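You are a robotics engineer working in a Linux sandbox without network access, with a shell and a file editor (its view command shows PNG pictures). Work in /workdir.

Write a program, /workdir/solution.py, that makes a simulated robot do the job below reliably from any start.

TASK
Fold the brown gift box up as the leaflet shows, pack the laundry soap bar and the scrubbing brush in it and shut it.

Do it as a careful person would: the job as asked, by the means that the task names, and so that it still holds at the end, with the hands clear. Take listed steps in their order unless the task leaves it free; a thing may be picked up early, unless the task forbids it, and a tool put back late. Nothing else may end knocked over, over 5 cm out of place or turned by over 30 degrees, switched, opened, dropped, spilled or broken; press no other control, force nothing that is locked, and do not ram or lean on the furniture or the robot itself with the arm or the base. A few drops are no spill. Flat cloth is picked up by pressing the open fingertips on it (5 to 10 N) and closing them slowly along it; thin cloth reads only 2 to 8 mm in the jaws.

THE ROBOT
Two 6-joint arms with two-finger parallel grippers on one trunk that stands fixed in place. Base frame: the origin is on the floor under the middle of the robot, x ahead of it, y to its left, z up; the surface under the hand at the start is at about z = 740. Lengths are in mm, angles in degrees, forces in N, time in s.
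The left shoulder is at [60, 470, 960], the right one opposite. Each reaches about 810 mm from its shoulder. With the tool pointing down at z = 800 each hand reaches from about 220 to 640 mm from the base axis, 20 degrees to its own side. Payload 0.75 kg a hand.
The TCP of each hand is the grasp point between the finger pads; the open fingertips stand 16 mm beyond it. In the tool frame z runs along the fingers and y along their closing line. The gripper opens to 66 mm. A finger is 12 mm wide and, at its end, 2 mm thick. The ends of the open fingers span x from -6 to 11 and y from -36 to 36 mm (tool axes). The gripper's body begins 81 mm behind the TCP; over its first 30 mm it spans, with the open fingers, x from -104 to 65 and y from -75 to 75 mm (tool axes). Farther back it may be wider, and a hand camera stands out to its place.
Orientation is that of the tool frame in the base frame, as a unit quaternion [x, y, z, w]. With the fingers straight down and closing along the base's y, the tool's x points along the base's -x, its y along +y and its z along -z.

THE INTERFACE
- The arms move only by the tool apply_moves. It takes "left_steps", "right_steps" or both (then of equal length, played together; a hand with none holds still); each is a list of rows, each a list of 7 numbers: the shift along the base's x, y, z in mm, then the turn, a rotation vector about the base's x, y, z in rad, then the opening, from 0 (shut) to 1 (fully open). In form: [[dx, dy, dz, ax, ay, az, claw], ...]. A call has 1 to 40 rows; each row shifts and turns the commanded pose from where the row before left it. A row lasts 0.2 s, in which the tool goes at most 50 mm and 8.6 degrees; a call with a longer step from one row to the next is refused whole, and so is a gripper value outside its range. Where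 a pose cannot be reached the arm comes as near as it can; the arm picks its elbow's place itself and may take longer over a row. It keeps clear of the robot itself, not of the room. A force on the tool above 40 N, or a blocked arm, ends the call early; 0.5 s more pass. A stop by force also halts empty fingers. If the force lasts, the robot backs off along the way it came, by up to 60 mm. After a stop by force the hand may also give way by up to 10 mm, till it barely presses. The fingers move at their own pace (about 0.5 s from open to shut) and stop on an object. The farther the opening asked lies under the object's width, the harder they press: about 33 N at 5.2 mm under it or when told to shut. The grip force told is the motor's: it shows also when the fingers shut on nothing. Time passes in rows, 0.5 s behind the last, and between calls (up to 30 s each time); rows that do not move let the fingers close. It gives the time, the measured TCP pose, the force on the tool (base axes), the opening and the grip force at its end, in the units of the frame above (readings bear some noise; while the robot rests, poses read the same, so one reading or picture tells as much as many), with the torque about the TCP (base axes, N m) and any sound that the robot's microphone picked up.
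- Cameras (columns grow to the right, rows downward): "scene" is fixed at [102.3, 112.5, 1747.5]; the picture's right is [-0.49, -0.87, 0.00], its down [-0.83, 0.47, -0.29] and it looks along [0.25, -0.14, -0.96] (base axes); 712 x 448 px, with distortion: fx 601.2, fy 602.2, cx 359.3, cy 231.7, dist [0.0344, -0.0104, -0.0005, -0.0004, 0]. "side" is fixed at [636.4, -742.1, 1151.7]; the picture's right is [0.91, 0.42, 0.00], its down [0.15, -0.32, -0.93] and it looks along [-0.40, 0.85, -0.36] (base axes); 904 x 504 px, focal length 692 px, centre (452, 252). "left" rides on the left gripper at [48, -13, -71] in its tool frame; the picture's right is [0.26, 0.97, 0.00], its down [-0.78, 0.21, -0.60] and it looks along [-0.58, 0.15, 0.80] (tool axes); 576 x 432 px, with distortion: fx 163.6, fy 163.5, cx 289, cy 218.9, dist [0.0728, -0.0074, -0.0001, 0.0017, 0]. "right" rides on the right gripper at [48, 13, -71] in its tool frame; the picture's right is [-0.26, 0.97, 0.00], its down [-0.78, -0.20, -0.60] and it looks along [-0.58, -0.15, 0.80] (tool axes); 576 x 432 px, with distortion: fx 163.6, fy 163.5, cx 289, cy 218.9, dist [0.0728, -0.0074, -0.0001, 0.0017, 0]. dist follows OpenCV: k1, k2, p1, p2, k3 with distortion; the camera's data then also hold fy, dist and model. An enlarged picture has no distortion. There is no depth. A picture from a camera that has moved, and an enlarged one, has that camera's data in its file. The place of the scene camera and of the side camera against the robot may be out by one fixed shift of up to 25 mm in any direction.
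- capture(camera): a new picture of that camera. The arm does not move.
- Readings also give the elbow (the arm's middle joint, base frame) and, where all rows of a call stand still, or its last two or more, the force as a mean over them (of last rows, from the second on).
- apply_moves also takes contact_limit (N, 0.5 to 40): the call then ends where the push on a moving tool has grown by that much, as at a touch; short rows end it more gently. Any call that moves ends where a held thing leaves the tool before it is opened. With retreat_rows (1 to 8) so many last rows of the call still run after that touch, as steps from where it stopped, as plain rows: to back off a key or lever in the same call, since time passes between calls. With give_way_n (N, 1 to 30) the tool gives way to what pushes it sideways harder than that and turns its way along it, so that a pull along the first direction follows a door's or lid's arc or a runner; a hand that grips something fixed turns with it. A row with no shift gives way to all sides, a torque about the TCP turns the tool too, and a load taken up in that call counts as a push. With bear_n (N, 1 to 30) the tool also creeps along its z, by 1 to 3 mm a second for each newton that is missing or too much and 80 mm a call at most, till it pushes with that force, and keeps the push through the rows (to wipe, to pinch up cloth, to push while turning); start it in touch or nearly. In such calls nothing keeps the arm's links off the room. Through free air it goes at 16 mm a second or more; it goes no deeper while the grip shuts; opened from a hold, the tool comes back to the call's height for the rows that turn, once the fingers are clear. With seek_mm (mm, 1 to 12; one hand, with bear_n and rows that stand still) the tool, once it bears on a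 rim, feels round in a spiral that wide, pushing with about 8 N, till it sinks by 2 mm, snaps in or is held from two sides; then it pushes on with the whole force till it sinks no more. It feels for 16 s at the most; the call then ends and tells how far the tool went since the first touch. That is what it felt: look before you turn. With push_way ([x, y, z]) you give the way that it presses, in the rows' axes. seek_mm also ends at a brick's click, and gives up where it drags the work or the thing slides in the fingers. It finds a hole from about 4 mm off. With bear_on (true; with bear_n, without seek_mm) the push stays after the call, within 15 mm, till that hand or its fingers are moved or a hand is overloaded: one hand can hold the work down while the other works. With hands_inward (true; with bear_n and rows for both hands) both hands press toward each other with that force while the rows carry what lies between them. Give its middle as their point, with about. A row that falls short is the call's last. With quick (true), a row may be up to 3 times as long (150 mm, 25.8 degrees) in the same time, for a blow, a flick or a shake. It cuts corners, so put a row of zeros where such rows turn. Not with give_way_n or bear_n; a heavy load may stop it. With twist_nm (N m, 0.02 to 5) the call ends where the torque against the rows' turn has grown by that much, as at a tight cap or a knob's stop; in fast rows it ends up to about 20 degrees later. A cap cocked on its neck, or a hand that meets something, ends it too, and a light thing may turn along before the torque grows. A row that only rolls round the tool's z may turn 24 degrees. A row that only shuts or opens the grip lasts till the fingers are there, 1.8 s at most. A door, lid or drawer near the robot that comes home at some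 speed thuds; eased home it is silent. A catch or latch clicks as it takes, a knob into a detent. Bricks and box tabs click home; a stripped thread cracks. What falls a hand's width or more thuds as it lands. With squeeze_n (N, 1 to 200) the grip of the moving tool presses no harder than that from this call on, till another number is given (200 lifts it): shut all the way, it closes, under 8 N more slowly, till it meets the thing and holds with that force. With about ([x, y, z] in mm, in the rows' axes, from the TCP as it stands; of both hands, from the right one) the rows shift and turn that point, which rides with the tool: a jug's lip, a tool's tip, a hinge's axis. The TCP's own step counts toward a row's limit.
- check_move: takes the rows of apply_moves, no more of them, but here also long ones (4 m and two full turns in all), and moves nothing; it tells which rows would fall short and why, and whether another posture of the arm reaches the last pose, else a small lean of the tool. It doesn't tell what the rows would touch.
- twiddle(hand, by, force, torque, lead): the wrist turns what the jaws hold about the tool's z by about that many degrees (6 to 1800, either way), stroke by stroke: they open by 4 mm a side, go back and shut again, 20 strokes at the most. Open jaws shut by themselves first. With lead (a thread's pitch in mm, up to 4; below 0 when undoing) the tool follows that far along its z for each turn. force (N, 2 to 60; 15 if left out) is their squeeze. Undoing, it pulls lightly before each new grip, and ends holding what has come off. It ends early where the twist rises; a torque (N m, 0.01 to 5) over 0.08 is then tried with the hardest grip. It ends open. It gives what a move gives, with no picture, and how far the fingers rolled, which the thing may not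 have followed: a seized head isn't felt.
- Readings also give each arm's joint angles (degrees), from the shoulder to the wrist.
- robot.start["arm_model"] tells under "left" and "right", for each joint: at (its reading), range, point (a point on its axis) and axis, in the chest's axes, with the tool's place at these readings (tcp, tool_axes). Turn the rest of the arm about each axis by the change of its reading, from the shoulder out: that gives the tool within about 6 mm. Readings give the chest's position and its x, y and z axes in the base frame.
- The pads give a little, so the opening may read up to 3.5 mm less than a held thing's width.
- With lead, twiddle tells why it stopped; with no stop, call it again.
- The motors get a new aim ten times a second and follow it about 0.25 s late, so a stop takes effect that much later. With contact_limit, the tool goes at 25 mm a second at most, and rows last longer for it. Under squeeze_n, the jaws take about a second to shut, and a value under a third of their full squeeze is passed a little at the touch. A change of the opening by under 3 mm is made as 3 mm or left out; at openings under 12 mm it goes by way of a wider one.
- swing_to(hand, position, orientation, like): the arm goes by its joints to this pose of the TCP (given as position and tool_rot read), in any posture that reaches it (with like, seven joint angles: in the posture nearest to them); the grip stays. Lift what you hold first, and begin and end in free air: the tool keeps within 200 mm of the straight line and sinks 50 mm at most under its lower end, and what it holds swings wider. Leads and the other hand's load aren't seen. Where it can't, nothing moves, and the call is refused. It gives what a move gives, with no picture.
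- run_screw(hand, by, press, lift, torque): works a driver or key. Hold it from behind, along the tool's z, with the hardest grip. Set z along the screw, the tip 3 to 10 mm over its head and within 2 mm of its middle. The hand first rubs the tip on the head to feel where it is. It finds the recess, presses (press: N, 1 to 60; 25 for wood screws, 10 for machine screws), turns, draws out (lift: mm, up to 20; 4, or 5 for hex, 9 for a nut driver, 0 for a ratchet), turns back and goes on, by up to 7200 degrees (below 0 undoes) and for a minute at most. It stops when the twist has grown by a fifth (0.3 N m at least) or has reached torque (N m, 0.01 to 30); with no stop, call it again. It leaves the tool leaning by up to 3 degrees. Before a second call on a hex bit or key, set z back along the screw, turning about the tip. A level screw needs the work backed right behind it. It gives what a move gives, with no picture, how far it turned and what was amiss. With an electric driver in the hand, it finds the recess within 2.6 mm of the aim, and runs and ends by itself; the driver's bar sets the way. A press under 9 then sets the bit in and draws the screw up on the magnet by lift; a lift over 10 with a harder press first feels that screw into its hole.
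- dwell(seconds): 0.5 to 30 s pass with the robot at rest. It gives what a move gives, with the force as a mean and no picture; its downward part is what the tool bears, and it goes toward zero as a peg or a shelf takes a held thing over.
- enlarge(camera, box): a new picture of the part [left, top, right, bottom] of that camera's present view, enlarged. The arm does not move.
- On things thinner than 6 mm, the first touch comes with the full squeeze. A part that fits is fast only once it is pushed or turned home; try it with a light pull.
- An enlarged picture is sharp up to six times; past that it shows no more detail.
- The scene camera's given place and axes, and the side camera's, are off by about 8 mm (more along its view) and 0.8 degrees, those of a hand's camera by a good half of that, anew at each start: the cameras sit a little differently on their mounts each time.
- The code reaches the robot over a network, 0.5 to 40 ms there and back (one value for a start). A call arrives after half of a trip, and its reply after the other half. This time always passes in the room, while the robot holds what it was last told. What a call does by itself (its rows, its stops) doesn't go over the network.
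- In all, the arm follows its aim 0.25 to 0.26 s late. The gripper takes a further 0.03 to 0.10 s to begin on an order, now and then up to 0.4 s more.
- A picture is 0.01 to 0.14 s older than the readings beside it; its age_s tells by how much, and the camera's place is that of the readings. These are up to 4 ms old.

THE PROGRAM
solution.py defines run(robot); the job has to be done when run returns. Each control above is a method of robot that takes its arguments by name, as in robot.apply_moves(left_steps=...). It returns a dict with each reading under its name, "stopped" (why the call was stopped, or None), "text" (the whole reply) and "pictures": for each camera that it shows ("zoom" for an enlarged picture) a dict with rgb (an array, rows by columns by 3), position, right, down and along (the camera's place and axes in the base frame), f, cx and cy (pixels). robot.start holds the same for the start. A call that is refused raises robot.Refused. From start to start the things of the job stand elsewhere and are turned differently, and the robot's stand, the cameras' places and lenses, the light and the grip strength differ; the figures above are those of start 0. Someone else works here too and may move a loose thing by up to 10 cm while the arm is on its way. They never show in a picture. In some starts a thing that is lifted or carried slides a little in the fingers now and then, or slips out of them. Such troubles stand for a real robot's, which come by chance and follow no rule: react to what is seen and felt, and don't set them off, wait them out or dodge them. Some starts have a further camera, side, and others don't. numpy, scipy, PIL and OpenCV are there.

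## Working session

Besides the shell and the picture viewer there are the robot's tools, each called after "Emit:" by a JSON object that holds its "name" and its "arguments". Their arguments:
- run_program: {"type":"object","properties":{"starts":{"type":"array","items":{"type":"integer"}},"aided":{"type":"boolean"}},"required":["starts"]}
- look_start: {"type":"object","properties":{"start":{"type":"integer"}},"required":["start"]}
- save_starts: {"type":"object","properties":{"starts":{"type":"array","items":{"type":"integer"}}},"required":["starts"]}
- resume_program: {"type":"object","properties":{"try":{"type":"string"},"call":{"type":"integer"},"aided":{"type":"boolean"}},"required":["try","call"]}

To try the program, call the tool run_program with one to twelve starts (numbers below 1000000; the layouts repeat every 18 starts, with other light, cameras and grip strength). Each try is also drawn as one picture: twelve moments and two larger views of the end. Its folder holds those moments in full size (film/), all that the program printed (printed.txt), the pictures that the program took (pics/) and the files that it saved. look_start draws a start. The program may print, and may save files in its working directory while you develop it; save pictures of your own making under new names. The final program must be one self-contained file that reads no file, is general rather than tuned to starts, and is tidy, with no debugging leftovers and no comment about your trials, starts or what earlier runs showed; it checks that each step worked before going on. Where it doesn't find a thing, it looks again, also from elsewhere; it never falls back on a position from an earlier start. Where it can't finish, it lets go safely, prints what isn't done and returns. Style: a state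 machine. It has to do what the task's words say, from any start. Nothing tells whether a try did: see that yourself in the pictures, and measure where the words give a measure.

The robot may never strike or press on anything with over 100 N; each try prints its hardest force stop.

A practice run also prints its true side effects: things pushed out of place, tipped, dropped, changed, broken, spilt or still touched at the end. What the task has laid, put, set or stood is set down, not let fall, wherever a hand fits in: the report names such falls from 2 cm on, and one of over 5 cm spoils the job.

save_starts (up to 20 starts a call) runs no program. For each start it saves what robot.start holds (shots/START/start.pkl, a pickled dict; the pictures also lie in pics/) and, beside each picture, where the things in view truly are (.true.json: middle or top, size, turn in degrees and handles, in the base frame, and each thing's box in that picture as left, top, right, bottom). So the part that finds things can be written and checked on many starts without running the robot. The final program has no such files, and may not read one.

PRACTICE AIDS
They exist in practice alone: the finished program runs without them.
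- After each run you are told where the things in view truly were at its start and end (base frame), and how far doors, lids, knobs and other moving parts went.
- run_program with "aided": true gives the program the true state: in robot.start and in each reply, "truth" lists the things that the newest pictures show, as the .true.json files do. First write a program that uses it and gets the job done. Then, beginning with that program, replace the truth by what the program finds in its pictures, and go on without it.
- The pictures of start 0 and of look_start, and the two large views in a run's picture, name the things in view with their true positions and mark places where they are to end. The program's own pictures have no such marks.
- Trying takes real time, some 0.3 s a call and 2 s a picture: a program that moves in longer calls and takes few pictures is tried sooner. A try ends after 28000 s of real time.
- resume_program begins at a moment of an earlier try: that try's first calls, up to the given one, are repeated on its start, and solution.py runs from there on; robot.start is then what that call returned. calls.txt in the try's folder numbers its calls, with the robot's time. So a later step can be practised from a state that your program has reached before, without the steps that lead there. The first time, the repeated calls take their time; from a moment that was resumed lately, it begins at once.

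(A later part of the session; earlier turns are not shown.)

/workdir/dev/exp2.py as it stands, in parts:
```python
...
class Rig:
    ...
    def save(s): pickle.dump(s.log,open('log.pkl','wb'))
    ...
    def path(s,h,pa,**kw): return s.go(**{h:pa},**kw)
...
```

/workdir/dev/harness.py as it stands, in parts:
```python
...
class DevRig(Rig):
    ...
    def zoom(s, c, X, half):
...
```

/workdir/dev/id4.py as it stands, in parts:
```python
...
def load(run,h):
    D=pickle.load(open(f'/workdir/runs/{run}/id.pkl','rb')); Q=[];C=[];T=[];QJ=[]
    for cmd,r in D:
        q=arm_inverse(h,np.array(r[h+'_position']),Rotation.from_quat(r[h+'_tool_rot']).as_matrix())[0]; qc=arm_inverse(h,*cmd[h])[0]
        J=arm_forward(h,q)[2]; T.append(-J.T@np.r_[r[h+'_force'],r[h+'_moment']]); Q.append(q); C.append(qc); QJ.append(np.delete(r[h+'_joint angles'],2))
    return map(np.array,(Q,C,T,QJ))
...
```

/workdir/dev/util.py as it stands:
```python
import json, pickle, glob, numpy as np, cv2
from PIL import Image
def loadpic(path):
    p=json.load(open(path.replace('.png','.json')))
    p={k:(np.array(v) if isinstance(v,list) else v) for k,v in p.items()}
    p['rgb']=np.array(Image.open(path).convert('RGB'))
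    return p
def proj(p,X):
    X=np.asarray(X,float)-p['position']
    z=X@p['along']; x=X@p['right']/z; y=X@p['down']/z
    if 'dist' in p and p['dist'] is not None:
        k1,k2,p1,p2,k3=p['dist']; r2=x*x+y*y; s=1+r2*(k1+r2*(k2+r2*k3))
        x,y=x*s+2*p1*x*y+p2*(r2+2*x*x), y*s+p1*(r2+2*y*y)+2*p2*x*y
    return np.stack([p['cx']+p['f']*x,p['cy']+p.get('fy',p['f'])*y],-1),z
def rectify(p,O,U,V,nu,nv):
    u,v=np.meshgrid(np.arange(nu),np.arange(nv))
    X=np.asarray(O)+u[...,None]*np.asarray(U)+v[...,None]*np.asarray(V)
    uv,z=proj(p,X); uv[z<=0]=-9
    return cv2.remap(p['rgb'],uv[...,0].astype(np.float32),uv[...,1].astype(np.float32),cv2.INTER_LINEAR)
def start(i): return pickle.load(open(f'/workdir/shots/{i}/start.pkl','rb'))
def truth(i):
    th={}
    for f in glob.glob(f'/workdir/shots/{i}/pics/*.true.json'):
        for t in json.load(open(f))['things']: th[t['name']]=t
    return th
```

```bash
cd /workdir && python3 - <<'E'
import sys; sys.path.insert(0,'dev')
from util import *
from PIL import Image, ImageDraw
M=Image.new('RGB',(356*5,224*4))
for k,i in enumerate(range(18,36)):
    im=Image.open(f'shots/{i}/pics/000_scene.png').convert('RGB')
    im=im.resize((356,224)); ImageDraw.Draw(im).text((3,3),str(i),fill=(255,0,0)); M.paste(im,(k%5*356,k//5*224))
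    a,b=truth(i)['brown gift box'],truth(i-18)['brown gift box']
    s=start(i)
    print(i,np.round(a['centre'][:2]),a['yaw'],'|',np.round(b['centre'][:2]),b['yaw'], np.round(s['pictures']['scene']['position']), np.round(start(i-18)['pictures']['scene']['position']), np.round(s['left_position']))
M.save('pics/a.png')
print({k:v for k,v in s['pictures']['left'].items() if k!='rgb'})
E
```

```text
18 [335.  76.] -25.0 | [335.  76.] -25.0 [ -68.   52. 2063.] [ 102.  112. 1748.] [341.  91. 985.]
19 [353. 105.] 32.0 | [353. 105.] 32.0 [ 312. -365. 1936.] [ 365. -139. 1753.] [ 330.  125. 1040.]
20 [441. 229.] 59.0 | [441. 229.] 59.0 [ 314. -142. 1948.] [  88.  -30. 2058.] [ 331.  255. 1067.]
21 [429.  33.] -4.0 | [429.  33.] -4.0 [ 452. -360. 1915.] [  30. -334. 2215.] [ 275.   86. 1069.]
22 [490.  21.] 4.0 | [490.  21.] 4.0 [ 230. -104. 1747.] [ 141. -215. 1919.] [ 340.   92. 1012.]
23 [468. -27.] -5.0 | [468. -27.] -5.0 [ 250.   40. 1770.] [  95.  -80. 2101.] [ 285.   42. 1065.]
24 [366.  19.] -17.0 | [366.  19.] -17.0 [ -35. -115. 2054.] [  70. -158. 1718.] [ 287.   22. 1070.]
25 [450.  24.] -2.0 | [450.  24.] -2.0 [  98. -243. 2035.] [ 251. -175. 1723.] [347.  59. 999.]
26 [372. -11.] -12.0 | [372. -11.] -12.0 [ 186. -109. 1761.] [ 450. -129. 1770.] [352.  -3. 985.]
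27 [405. 123.] 78.0 | [405. 123.] 78.0 [ 280. -316. 1930.] [ 197. -105. 1950.] [409. 221. 977.]
28 [368.  22.] -15.0 | [368.  22.] -15.0 [  75.    4. 1766.] [ 162.   22. 1787.] [ 348.   49. 1010.]
29 [323. 115.] -170.0 | [323. 115.] -170.0 [ 184.  -44. 1735.] [ 228.   52. 1741.] [390. 148. 980.]
30 [440. 101.] -1.0 | [440. 101.] -1.0 [ 102. -307. 1878.] [ 162. -340. 2010.] [ 340.   89. 1038.]
31 [284. 198.] -167.0 | [284. 198.] -167.0 [ 289.  -43. 1756.] [ 394. -146. 1733.] [482. 346. 983.]
32 [313. 175.] 18.0 | [313. 175.] 18.0 [ 575.  187. 1784.] [ 313. -460. 2234.] [ 383.  282. 1059.]
33 [398.  59.] 38.0 | [398.  58.] 38.0 [ 158.  -45. 1779.] [ 188. -100. 1782.] [ 350.   39. 1028.]
34 [358.  32.] 2.0 | [358.  32.] 1.0 [  42.   24. 1695.] [ -49.   75. 2032.] [346.  62. 997.]
35 [349. 199.] 74.0 | [349. 199.] 74.0 [ 330.  -89. 1982.] [1590. -630. 1185.] [ 400.  261. 1030.]
{'position': array([ 351.5,  247.8, 1101.3]), 'right': array([-0.2531,  0.9674,  0.0145]), 'down': array([0.7842, 0.1963, 0.5885]), 'along': array([ 0.5665,  0.1603, -0.8083]), 'f': 163.6, 'cx': 289.0, 'cy': 218.9, 'fy': 163.5, 'dist': array([ 0.0728, -0.0074, -0.0001,  0.0017,  0.    ]), 'model': 'radial', 'age_s': 0.122}
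```

View /workdir/pics/a.png

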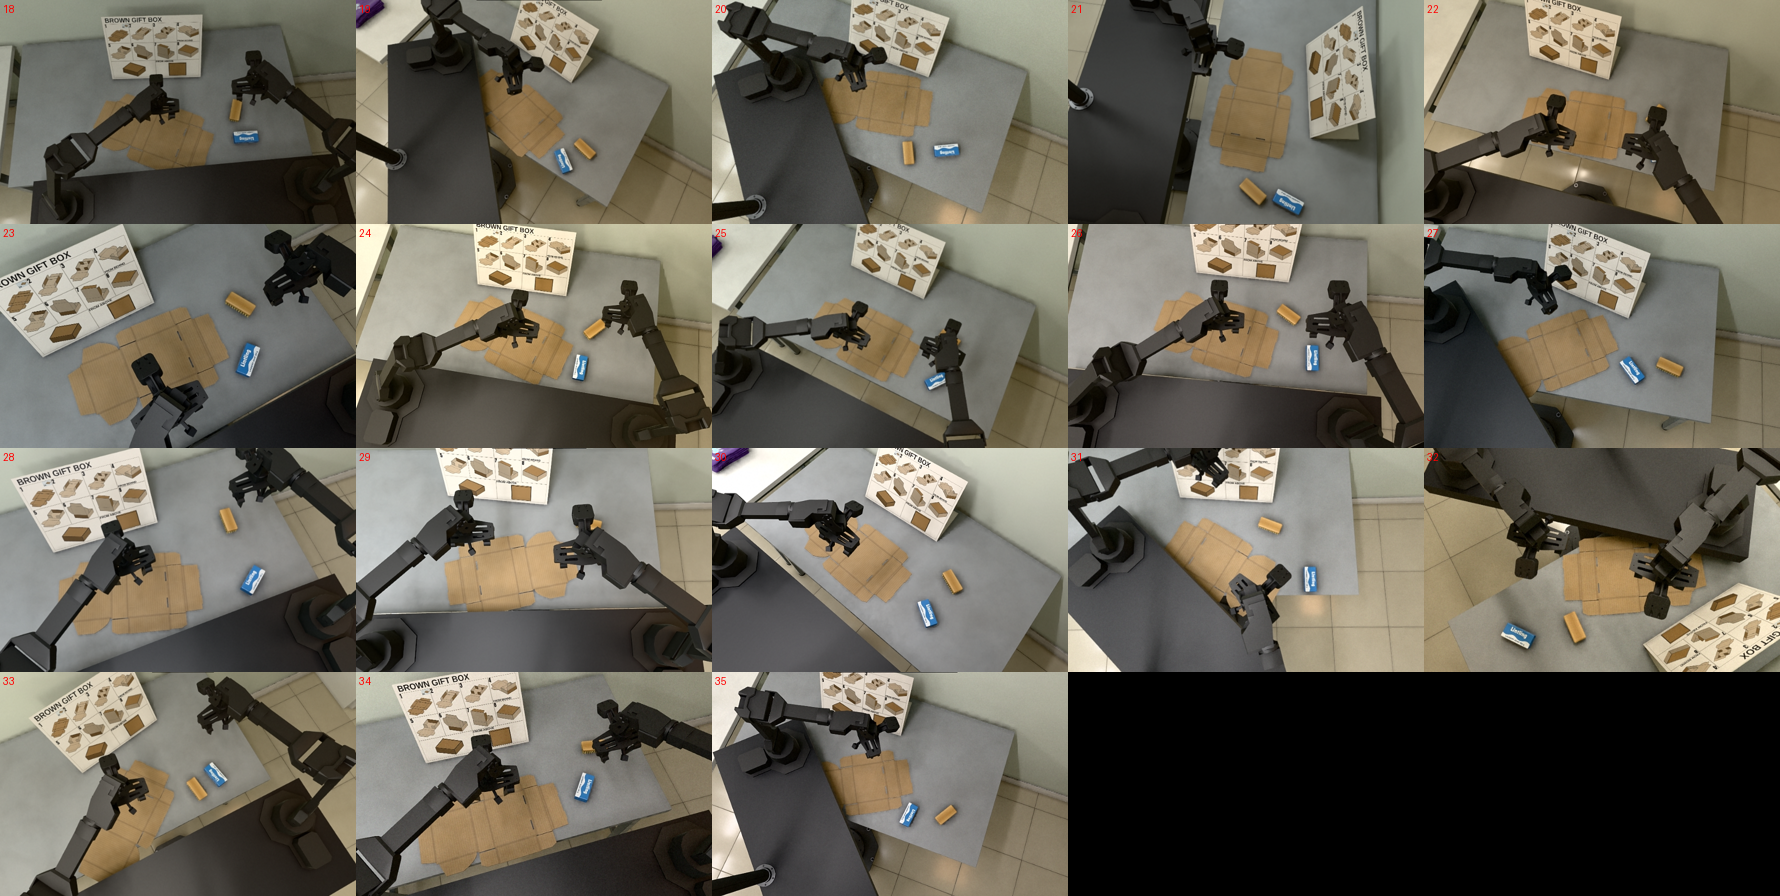

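```bash
cd /workdir && ls runs/039_start15/pics/*.png | xargs -n1 basename | tr '\n' ' '; python3 - <<'E'
import glob
from PIL import Image, ImageDraw
fs=sorted(glob.glob('runs/039_start15/pics/*left.png')+glob.glob('runs/039_start15/pics/*right.png'))
fs=[f for f in fs if '000_' not in f]
sel=fs[0:2]+fs[8:10]+fs[-6:-1]
M=Image.new('RGB',(576*3,432*3))
for k,f in enumerate(sel):
    im=Image.open(f).convert('RGB'); ImageDraw.Draw(im).text((3,3),f.split('/')[-1],fill=(255,0,0)); M.paste(im,(k%3*576,k//3*432))
M.save('pics/a.png')
E
```

```text
286_scene.png 287_side.png 288_scene.png 289_side.png 290_zoom.png 293_left.png 294_right.png 295_scene.png 309_left.png 310_right.png 311_scene.png 334_left.png 335_right.png 336_scene.png 351_left.png 352_right.png 353_scene.png 355_left.png 356_right.png 357_scene.png 371_left.png 372_right.png 373_scene.png 374_zoom.png 377_left.png 378_right.png 379_scene.png 404_left.png 405_right.png 406_scene.png 409_left.png 410_right.png 411_scene.png 439_left.png 440_right.png 441_scene.png 444_left.png 445_right.png 446_scene.png 474_left.png 475_right.png 476_scene.png 478_left.png 479_right.png 480_scene.png 497_left.png 498_right.png 499_scene.png 501_left.png 502_right.png 503_scene.png 520_zoom.png 524_zoom.png 529_left.png 530_right.png 531_scene.png 533_left.png 534_right.png 535_scene.png 
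```

View /workdir/pics/a.png

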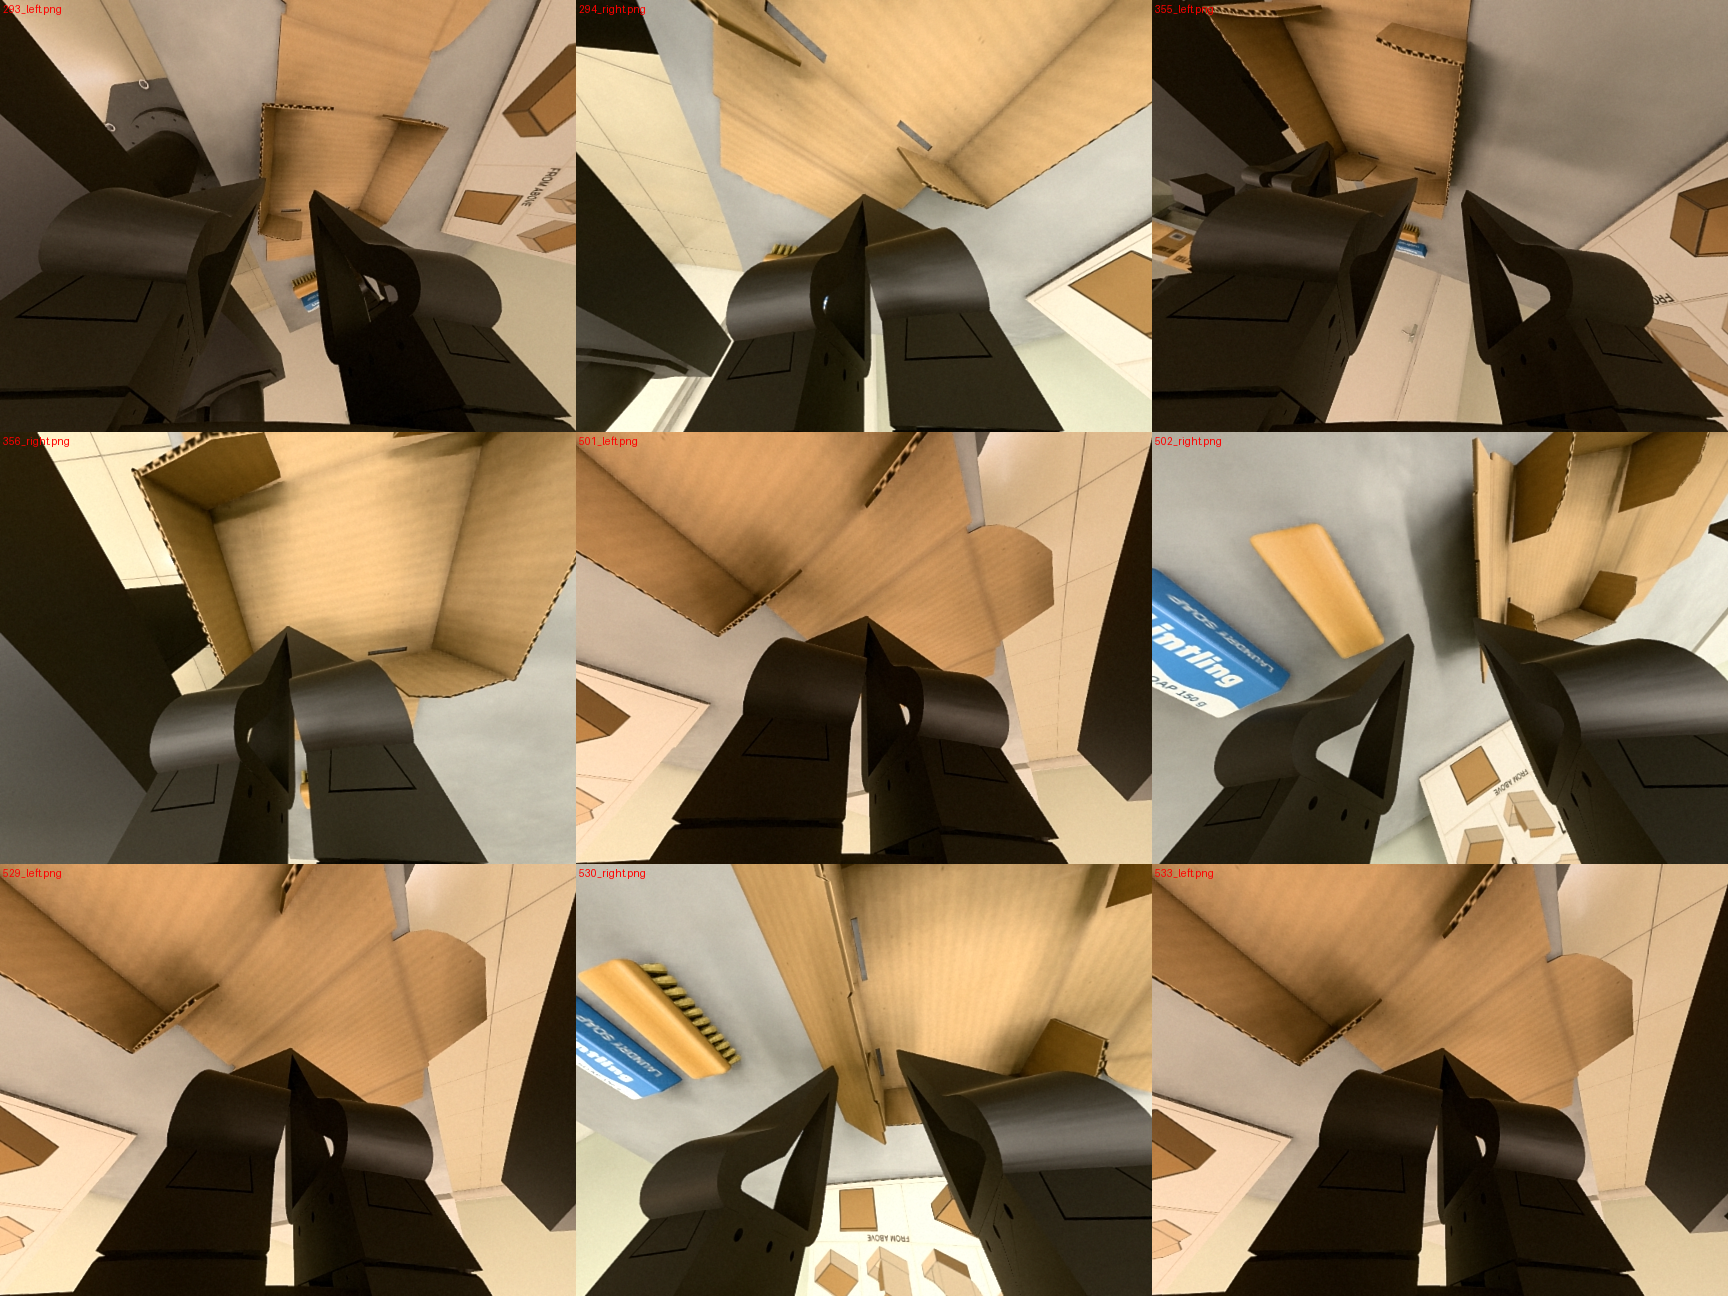

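```bash
cd /workdir && cat dev/t3.py | head -45; python3 - <<'E'
import sys,json; sys.path.insert(0,'dev')
from util import *
t=truth(15)
for k in ('brown gift box','brown gift box left side','laundry soap bar','scrubbing brush','leaflet'): print({a:b for a,b in t[k].items()})
ims=[]
for i,c in [(24,'scene'),(29,'scene'),(17,'scene'),(11,'scene'),(15,'left'),(15,'right'),(22,'left'),(4,'right'),(34,'left')]:
    rgb=start(i)['pictures'][c]['rgb'].astype(np.float32)
    lg=np.log(cv2.GaussianBlur(rgb,(0,0),0.8)+8)
    tone=lg[...,0]-lg[...,2]
    im=cv2.applyColorMap(np.clip((tone+0.2)/1.4*255,0,255).astype(np.uint8),cv2.COLORMAP_TURBO)[...,::-1]
    ims.append(cv2.resize(im,(560,380)))
Image.fromarray(np.vstack([np.hstack(ims[k:k+3]) for k in (0,3,6)])).save('pics/a.png')
E
```

```text
def main(job):
    rig = job.rig; job.world.edge = on_table((206, 0, 0)); job.world.leaflet = on_table((640, -12, 6))
    cmd = {h: rig.pose(h) for h in HANDS}; data = []; orig = rig.robot.apply_moves
    class R:
        def __getattr__(s, n): return getattr(rig0, n)
        def apply_moves(s, **k):
            r = orig(**k)
            for h in HANDS:
                for row in k.get(h + '_steps', []):
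                    cmd[h] = Pose(cmd[h].tcp + row[:3], from_rotvec(row[3:6]) @ cmd[h].rot, 0)
            data.append(({h: (cmd[h].tcp, cmd[h].rot) for h in HANDS}, {a: b for a, b in r.items() if a not in ('pictures', 'truth')}))
            return r
    rig0 = rig.robot; rig.robot = R()
    rng = np.random.default_rng(int(job.world.box.origin[0])); n = 0
    try:
        while n < 30:
            goals = {}
            for h in HANDS:
                for _ in range(500):
                    lean = rng.uniform(0, 40); az = rng.uniform(0, 360)
                    rot = tool_axes(turn(Z, az) @ (sind(lean), 0, -cosd(lean)), Y) @ turn(Z, rng.uniform(0, 360))
                    tip = job.world.box([rng.uniform(-130, 130), rng.uniform(-170, 280), rng.uniform(45, 110)])
                    p = tip_at(tip, rot, rng.choice([0, 30, 66])); q, st, _, _ = arm_inverse(h, p.tcp, p.rot)
                    b = arm_balls(h, p.tcp, p.rot, p.width)
                    if st < 575 and (q > LOW_JOINTS + 5).all() and (q < HIGH_JOINTS - 3).all() and (job.world.distance(b) - ARM_RADII).min() > 35 and (b[:, 2] - ARM_RADII).min() > 775: break
                goals[h] = p
            bl, br = (arm_balls(h, goals[h].tcp, goals[h].rot, goals[h].width) for h in HANDS)
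            if arm_gap(bl, br[None])[0] < 65: continue
            try: travel(rig, job.world, goals)
            except Trouble as e:
                print(e)
                if 'free' in str(e): continue
                break
            n += 1
            for h in HANDS: rig.picture(h)
            for size in (14, 7, 3):
                rig.move({h: [goals[h].shifted(rng.uniform(-1, 1, 3) * size)] for h in HANDS})
            if n % 5 == 0: rig.move({h: [rig.aim[h]] * 3 for h in HANDS})
    finally: pickle.dump(data, open('id.pkl', 'wb'))
{'name': 'brown gift box', 'centre': [398.0, 58.0, 741.0], 'size': [183.0, 153.0, 3.0], 'yaw': 38.0, 'tilt': 0, 'foot_top_z': [740.0, 743.0], 'box': [180, 69, 311, 209]}
{'name': 'brown gift box left side', 'centre': [303.0, -16.0, 741.0], 'moves': 'turns', 'axis': [-0.62, 0.79, 0.0], 'pivot': [326.0, 2.0, 741.0], 'now': 0.0, 'shut_open': [90.0, 0.0], 'box': [144, 11, 257, 132]}
{'name': 'laundry soap bar', 'centre': [357.0, -330.0, 754.0], 'size': [105.0, 48.0, 28.0], 'yaw': 12.0, 'tilt': 0, 'foot_top_z': [740.0, 768.0], 'box': [-16, 98, 5, 124]}
{'name': 'scrubbing brush', 'centre': [336.0, -225.0, 755.0], 'size': [100.0, 44.0, 31.0], 'yaw': 8.0, 'tilt': 0, 'foot_top_z': [740.0, 771.0], 'box': [-20, 7, 80, 122]}Traceback (most recent call last):
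  File "<stdin>", line 4, in <module>
KeyError: 'leaflet'
```

View /workdir/pics/a.png

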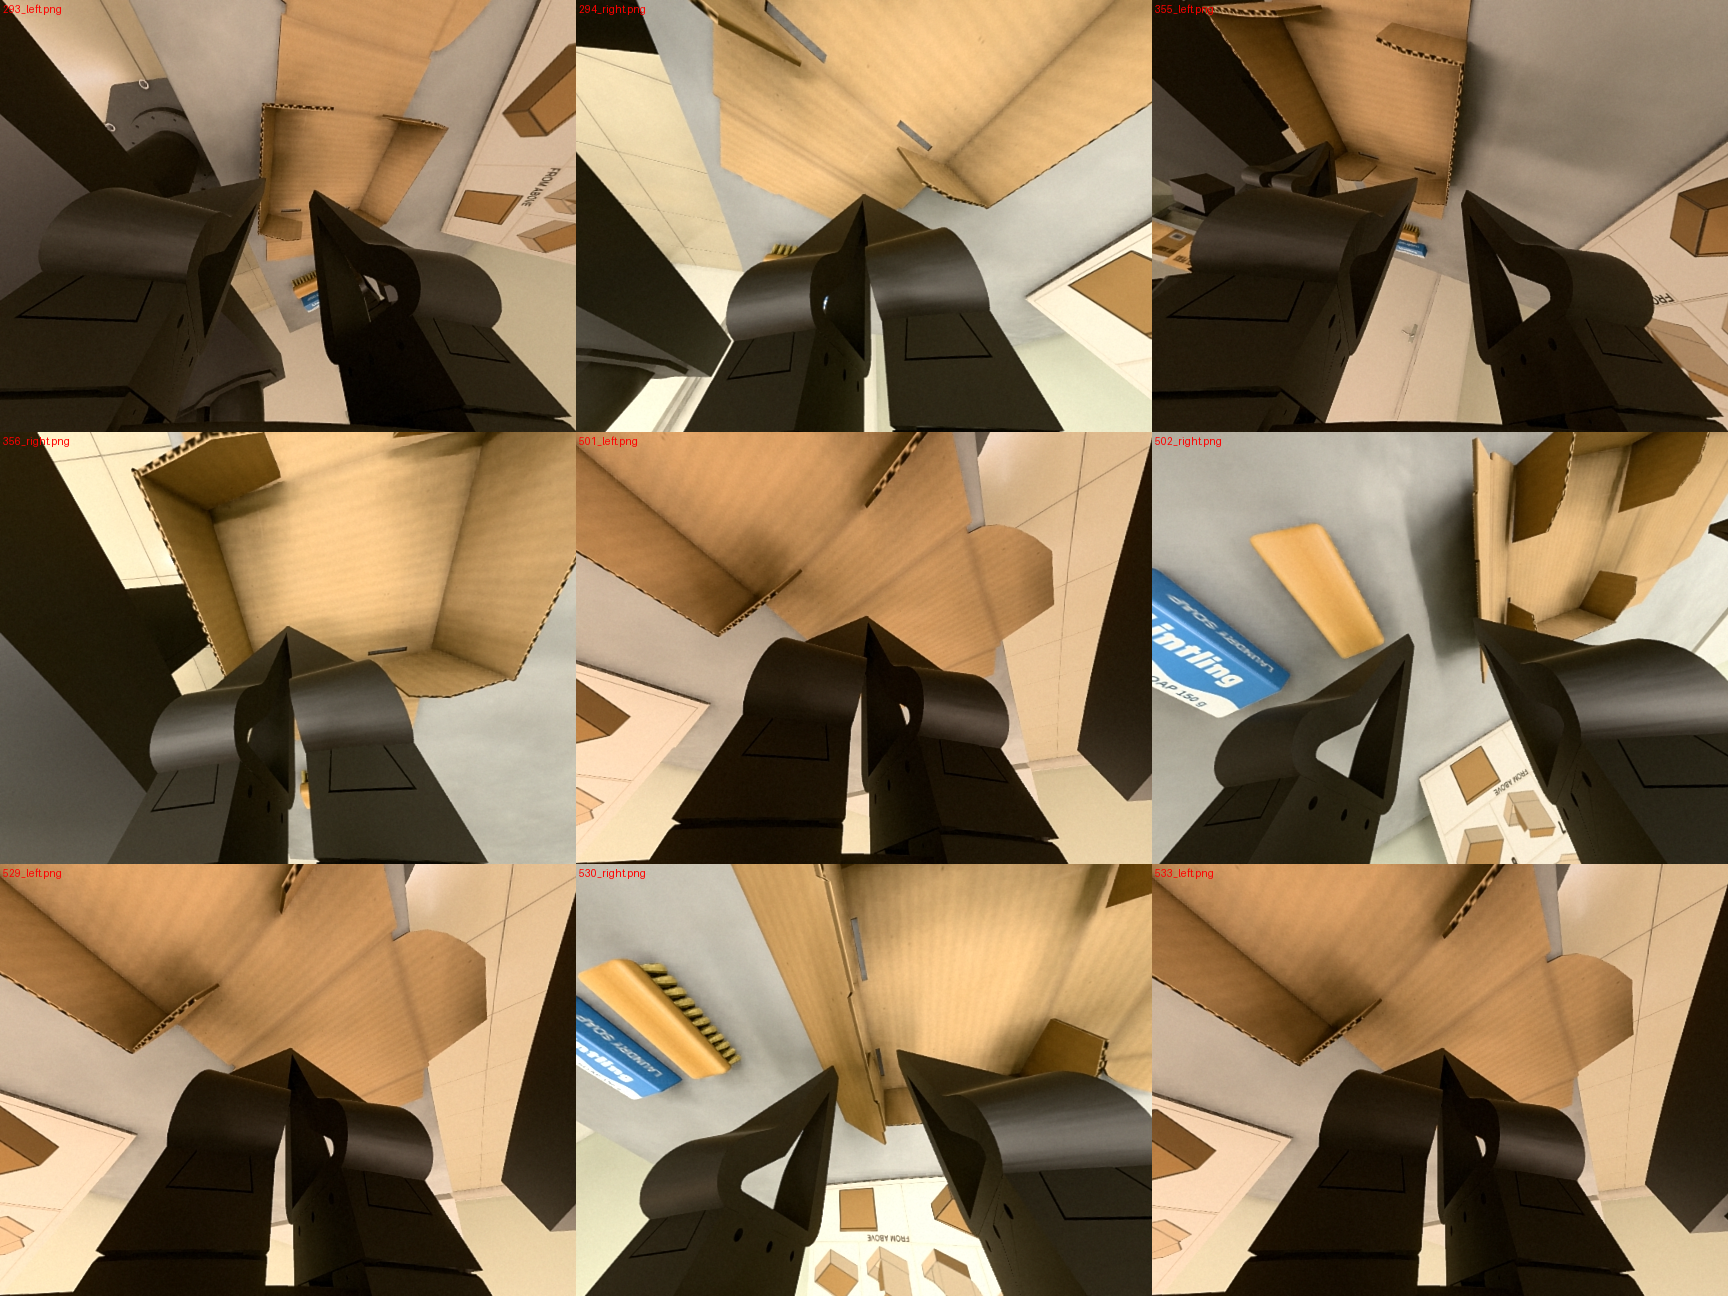

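```bash
cd /workdir && python3 - <<'E'
import sys,json; sys.path.insert(0,'dev')
from util import *
t=truth(15)
print({k.replace('brown gift box ',''):v.get('shut_open') for k,v in t.items()})
ims=[]
for i,c in [(24,'scene'),(29,'scene'),(17,'scene'),(11,'scene'),(15,'left'),(15,'right'),(22,'left'),(4,'right'),(34,'left')]:
    rgb=start(i)['pictures'][c]['rgb'].astype(np.float32)
    lg=np.log(cv2.GaussianBlur(rgb,(0,0),0.8)+8)
    tone=lg[...,0]-lg[...,2]
    im=cv2.applyColorMap(np.clip((tone+0.2)/1.4*255,0,255).astype(np.uint8),cv2.COLORMAP_TURBO)[...,::-1]
    ims.append(cv2.resize(im,(450,300)))
Image.fromarray(np.vstack([np.hstack(ims[k:k+3]) for k in (0,3,6)])).save('pics/b.png')
E
```

```text
{'brown gift box': None, 'laundry soap bar': None, 'inside': None, 'scrubbing brush': None, 'back wall': [90.0, 0.0], 'left back ear': [90.0, 0.0], 'left side': [90.0, 0.0], 'lid': [90.0, 0.0], 'right back ear': [90.0, 0.0], 'right side': [90.0, 0.0], 'left lid wing': [90.0, 0.0], 'left front ear': [90.0, 0.0], 'front wall': [90.0, 0.0], 'right lid wing': [90.0, 0.0], 'wall top': [90.0, 0.0], 'right front ear': [90.0, 0.0]}
```

View /workdir/pics/b.png

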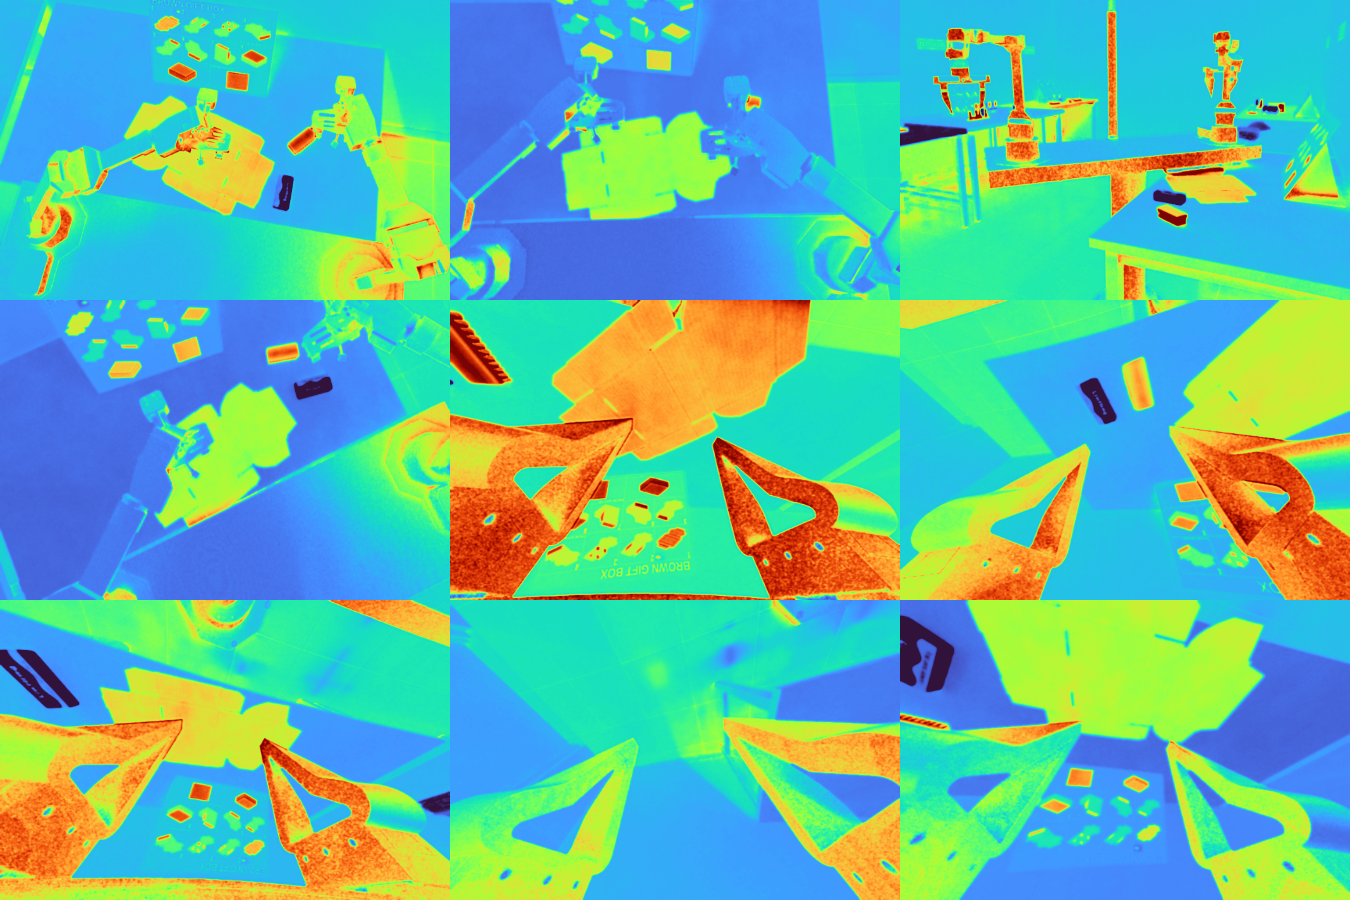

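```bash
cd /workdir && python3 - <<'E'
import sys,json; sys.path.insert(0,'dev')
from util import *
seen={}
for i in range(36):
    for c,p in start(i)['pictures'].items():
        seen.setdefault((c,p['rgb'].shape,p.get('model'),tuple(np.round(p.get('dist',[0])[:2],2)),round(p['f'],-1)),[]).append(i)
for k,v in sorted(seen.items(),key=str): print(k,v if len(v)<8 else len(v))
print(open(sorted(glob.glob('runs/042_start15/pics/*zoom.json'))[0]).read())
t=truth(15)
for k in ('brown gift box','brown gift box lid'): print(t[k])
import pickle
log=pickle.load(open('runs/035_start15/log.pkl','rb')); print(len(log)); print({k:v for k,v in log[5][1].items() if k not in('truth','text')}); print(log[5][1]['truth'][:1])
E
head -12 runs/035_start15/calls.txt | cut -c1-150
```

```text
('left', (432, 576, 3), 'radial', (np.float64(0.07), np.float64(-0.01)), 160.0) 36
('right', (432, 576, 3), 'radial', (np.float64(0.07), np.float64(-0.01)), 160.0) 36
('scene', (448, 712, 3), 'radial', (np.float64(0.03), np.float64(-0.01)), 380.0) [7]
('scene', (448, 712, 3), 'radial', (np.float64(0.03), np.float64(-0.01)), 390.0) [13, 15]
('scene', (448, 712, 3), 'radial', (np.float64(0.03), np.float64(-0.01)), 410.0) [1]
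('scene', (448, 712, 3), 'radial', (np.float64(0.03), np.float64(-0.01)), 450.0) [22]
('scene', (448, 712, 3), 'radial', (np.float64(0.03), np.float64(-0.01)), 460.0) [6]
('scene', (448, 712, 3), 'radial', (np.float64(0.03), np.float64(-0.01)), 470.0) [26, 31]
('scene', (448, 712, 3), 'radial', (np.float64(0.03), np.float64(-0.01)), 480.0) [33]
('scene', (448, 712, 3), 'radial', (np.float64(0.03), np.float64(-0.01)), 490.0) [11]
('scene', (448, 712, 3), 'radial', (np.float64(0.03), np.float64(-0.01)), 500.0) [29]
('scene', (448, 712, 3), 'radial', (np.float64(0.03), np.float64(-0.01)), 510.0) [8]
('scene', (448, 712, 3), 'radial', (np.float64(0.03), np.float64(-0.01)), 520.0) [4, 10, 19, 35]
('scene', (448, 712, 3), 'radial', (np.float64(0.03), np.float64(-0.01)), 540.0) [20, 34]
('scene', (448, 712, 3), 'radial', (np.float64(0.03), np.float64(-0.01)), 550.0) [30]
('scene', (448, 712, 3), 'radial', (np.float64(0.03), np.float64(-0.01)), 560.0) [32]
('scene', (448, 712, 3), 'radial', (np.float64(0.03), np.float64(-0.01)), 570.0) [25, 28]
('scene', (448, 712, 3), 'radial', (np.float64(0.03), np.float64(-0.01)), 600.0) [0, 12]
('scene', (448, 712, 3), 'radial', (np.float64(0.03), np.float64(-0.01)), 610.0) 12
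('side', (504, 904, 3), None, (np.int64(0),), 560.0) [34]
('side', (504, 904, 3), None, (np.int64(0),), 580.0) [21]
('side', (504, 904, 3), None, (np.int64(0),), 590.0) [29]
('side', (504, 904, 3), None, (np.int64(0),), 610.0) [11]
('side', (504, 904, 3), None, (np.int64(0),), 630.0) [9, 30]
('side', (504, 904, 3), None, (np.int64(0),), 640.0) [12, 25]
('side', (504, 904, 3), None, (np.int64(0),), 660.0) [4, 27]
('side', (504, 904, 3), None, (np.int64(0),), 670.0) [8]
('side', (504, 904, 3), None, (np.int64(0),), 680.0) [3, 26]
('side', (504, 904, 3), None, (np.int64(0),), 690.0) 23
{"position": [342.8, -840.6, 1242.6], "right": [0.9997, -0.0232, 0.0], "down": [-0.0113, -0.4859, -0.8739], "along": [0.0203, 0.8737, -0.486], "f": 3834.6, "cx": 596.0, "cy": 227.1, "age_s": 0.1}
{'name': 'brown gift box', 'centre': [398.0, 58.0, 741.0], 'size': [183.0, 153.0, 3.0], 'yaw': 38.0, 'tilt': 0, 'foot_top_z': [740.0, 743.0], 'box': [180, 69, 311, 209]}
{'name': 'brown gift box lid', 'centre': [271.0, 220.0, 741.0], 'moves': 'turns', 'axis': [0.79, 0.62, 0.0], 'pivot': [316.0, 164.0, 741.0], 'now': -0.0, 'shut_open': [90.0, 0.0], 'box': [294, -7, 425, 162]}
188
{'stopped': None, 't': 7.0, 'left_position': [365.4, 177.4, 821.6], 'left_tool_rot': [0.781, -0.606, 0.138, 0.054], 'left_force': [3.8, -4.5, -2.3], 'left_moment': [0.09, 0.11, -0.07], 'left_width': 30.8, 'left_grasp_force': 0.2, 'left_joint angles': [41.4, 19.1, 0.0, 115.8, 10.4, 29.3, 137.4], 'left_elbow': [176.1, 367.9, 1224.1], 'right_position': [353.0, -32.4, 821.6], 'right_tool_rot': [0.973, 0.228, -0.044, 0.01], 'right_force': [-1.6, -3.2, -1.7], 'right_moment': [0.07, -0.1, 0.03], 'right_width': 65.9, 'right_grasp_force': 0.2, 'right_joint angles': [55.2, 46.9, 0.0, 62.7, 2.6, 74.9, -152.0], 'right_elbow': [208.1, -257.1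, 1120.8], "left joints allow a turn about the tool's z of": [310.0, -40.0], "right joints allow a turn about the tool's z of": [320.0, -20.0], 'chest position': [0.1, 0.2, 959.9], 'chest axes': [[1.0, 0.0, 0.0], [0.0, 1.0, 0.0], [0.0, 0.0, 1.0]]}
[{'name': 'brown gift box', 'centre': [398.0, 58.0, 741.0], 'size': [183.0, 153.0, 3.0], 'yaw': 38.0, 'tilt': 0, 'foot_top_z': [740.0, 743.0]}]
1 0.1 s capture
2 6.3 s apply_moves
3 6.3 s capture
4 6.3 s capture
5 7.0 s apply_moves
6 7.9 s apply_moves
7 8.6 s apply_moves
8 16.6 s apply_moves
9 16.6 s capture
10 16.6 s capture
11 17.3 s apply_moves
12 18.1 s apply_moves
```

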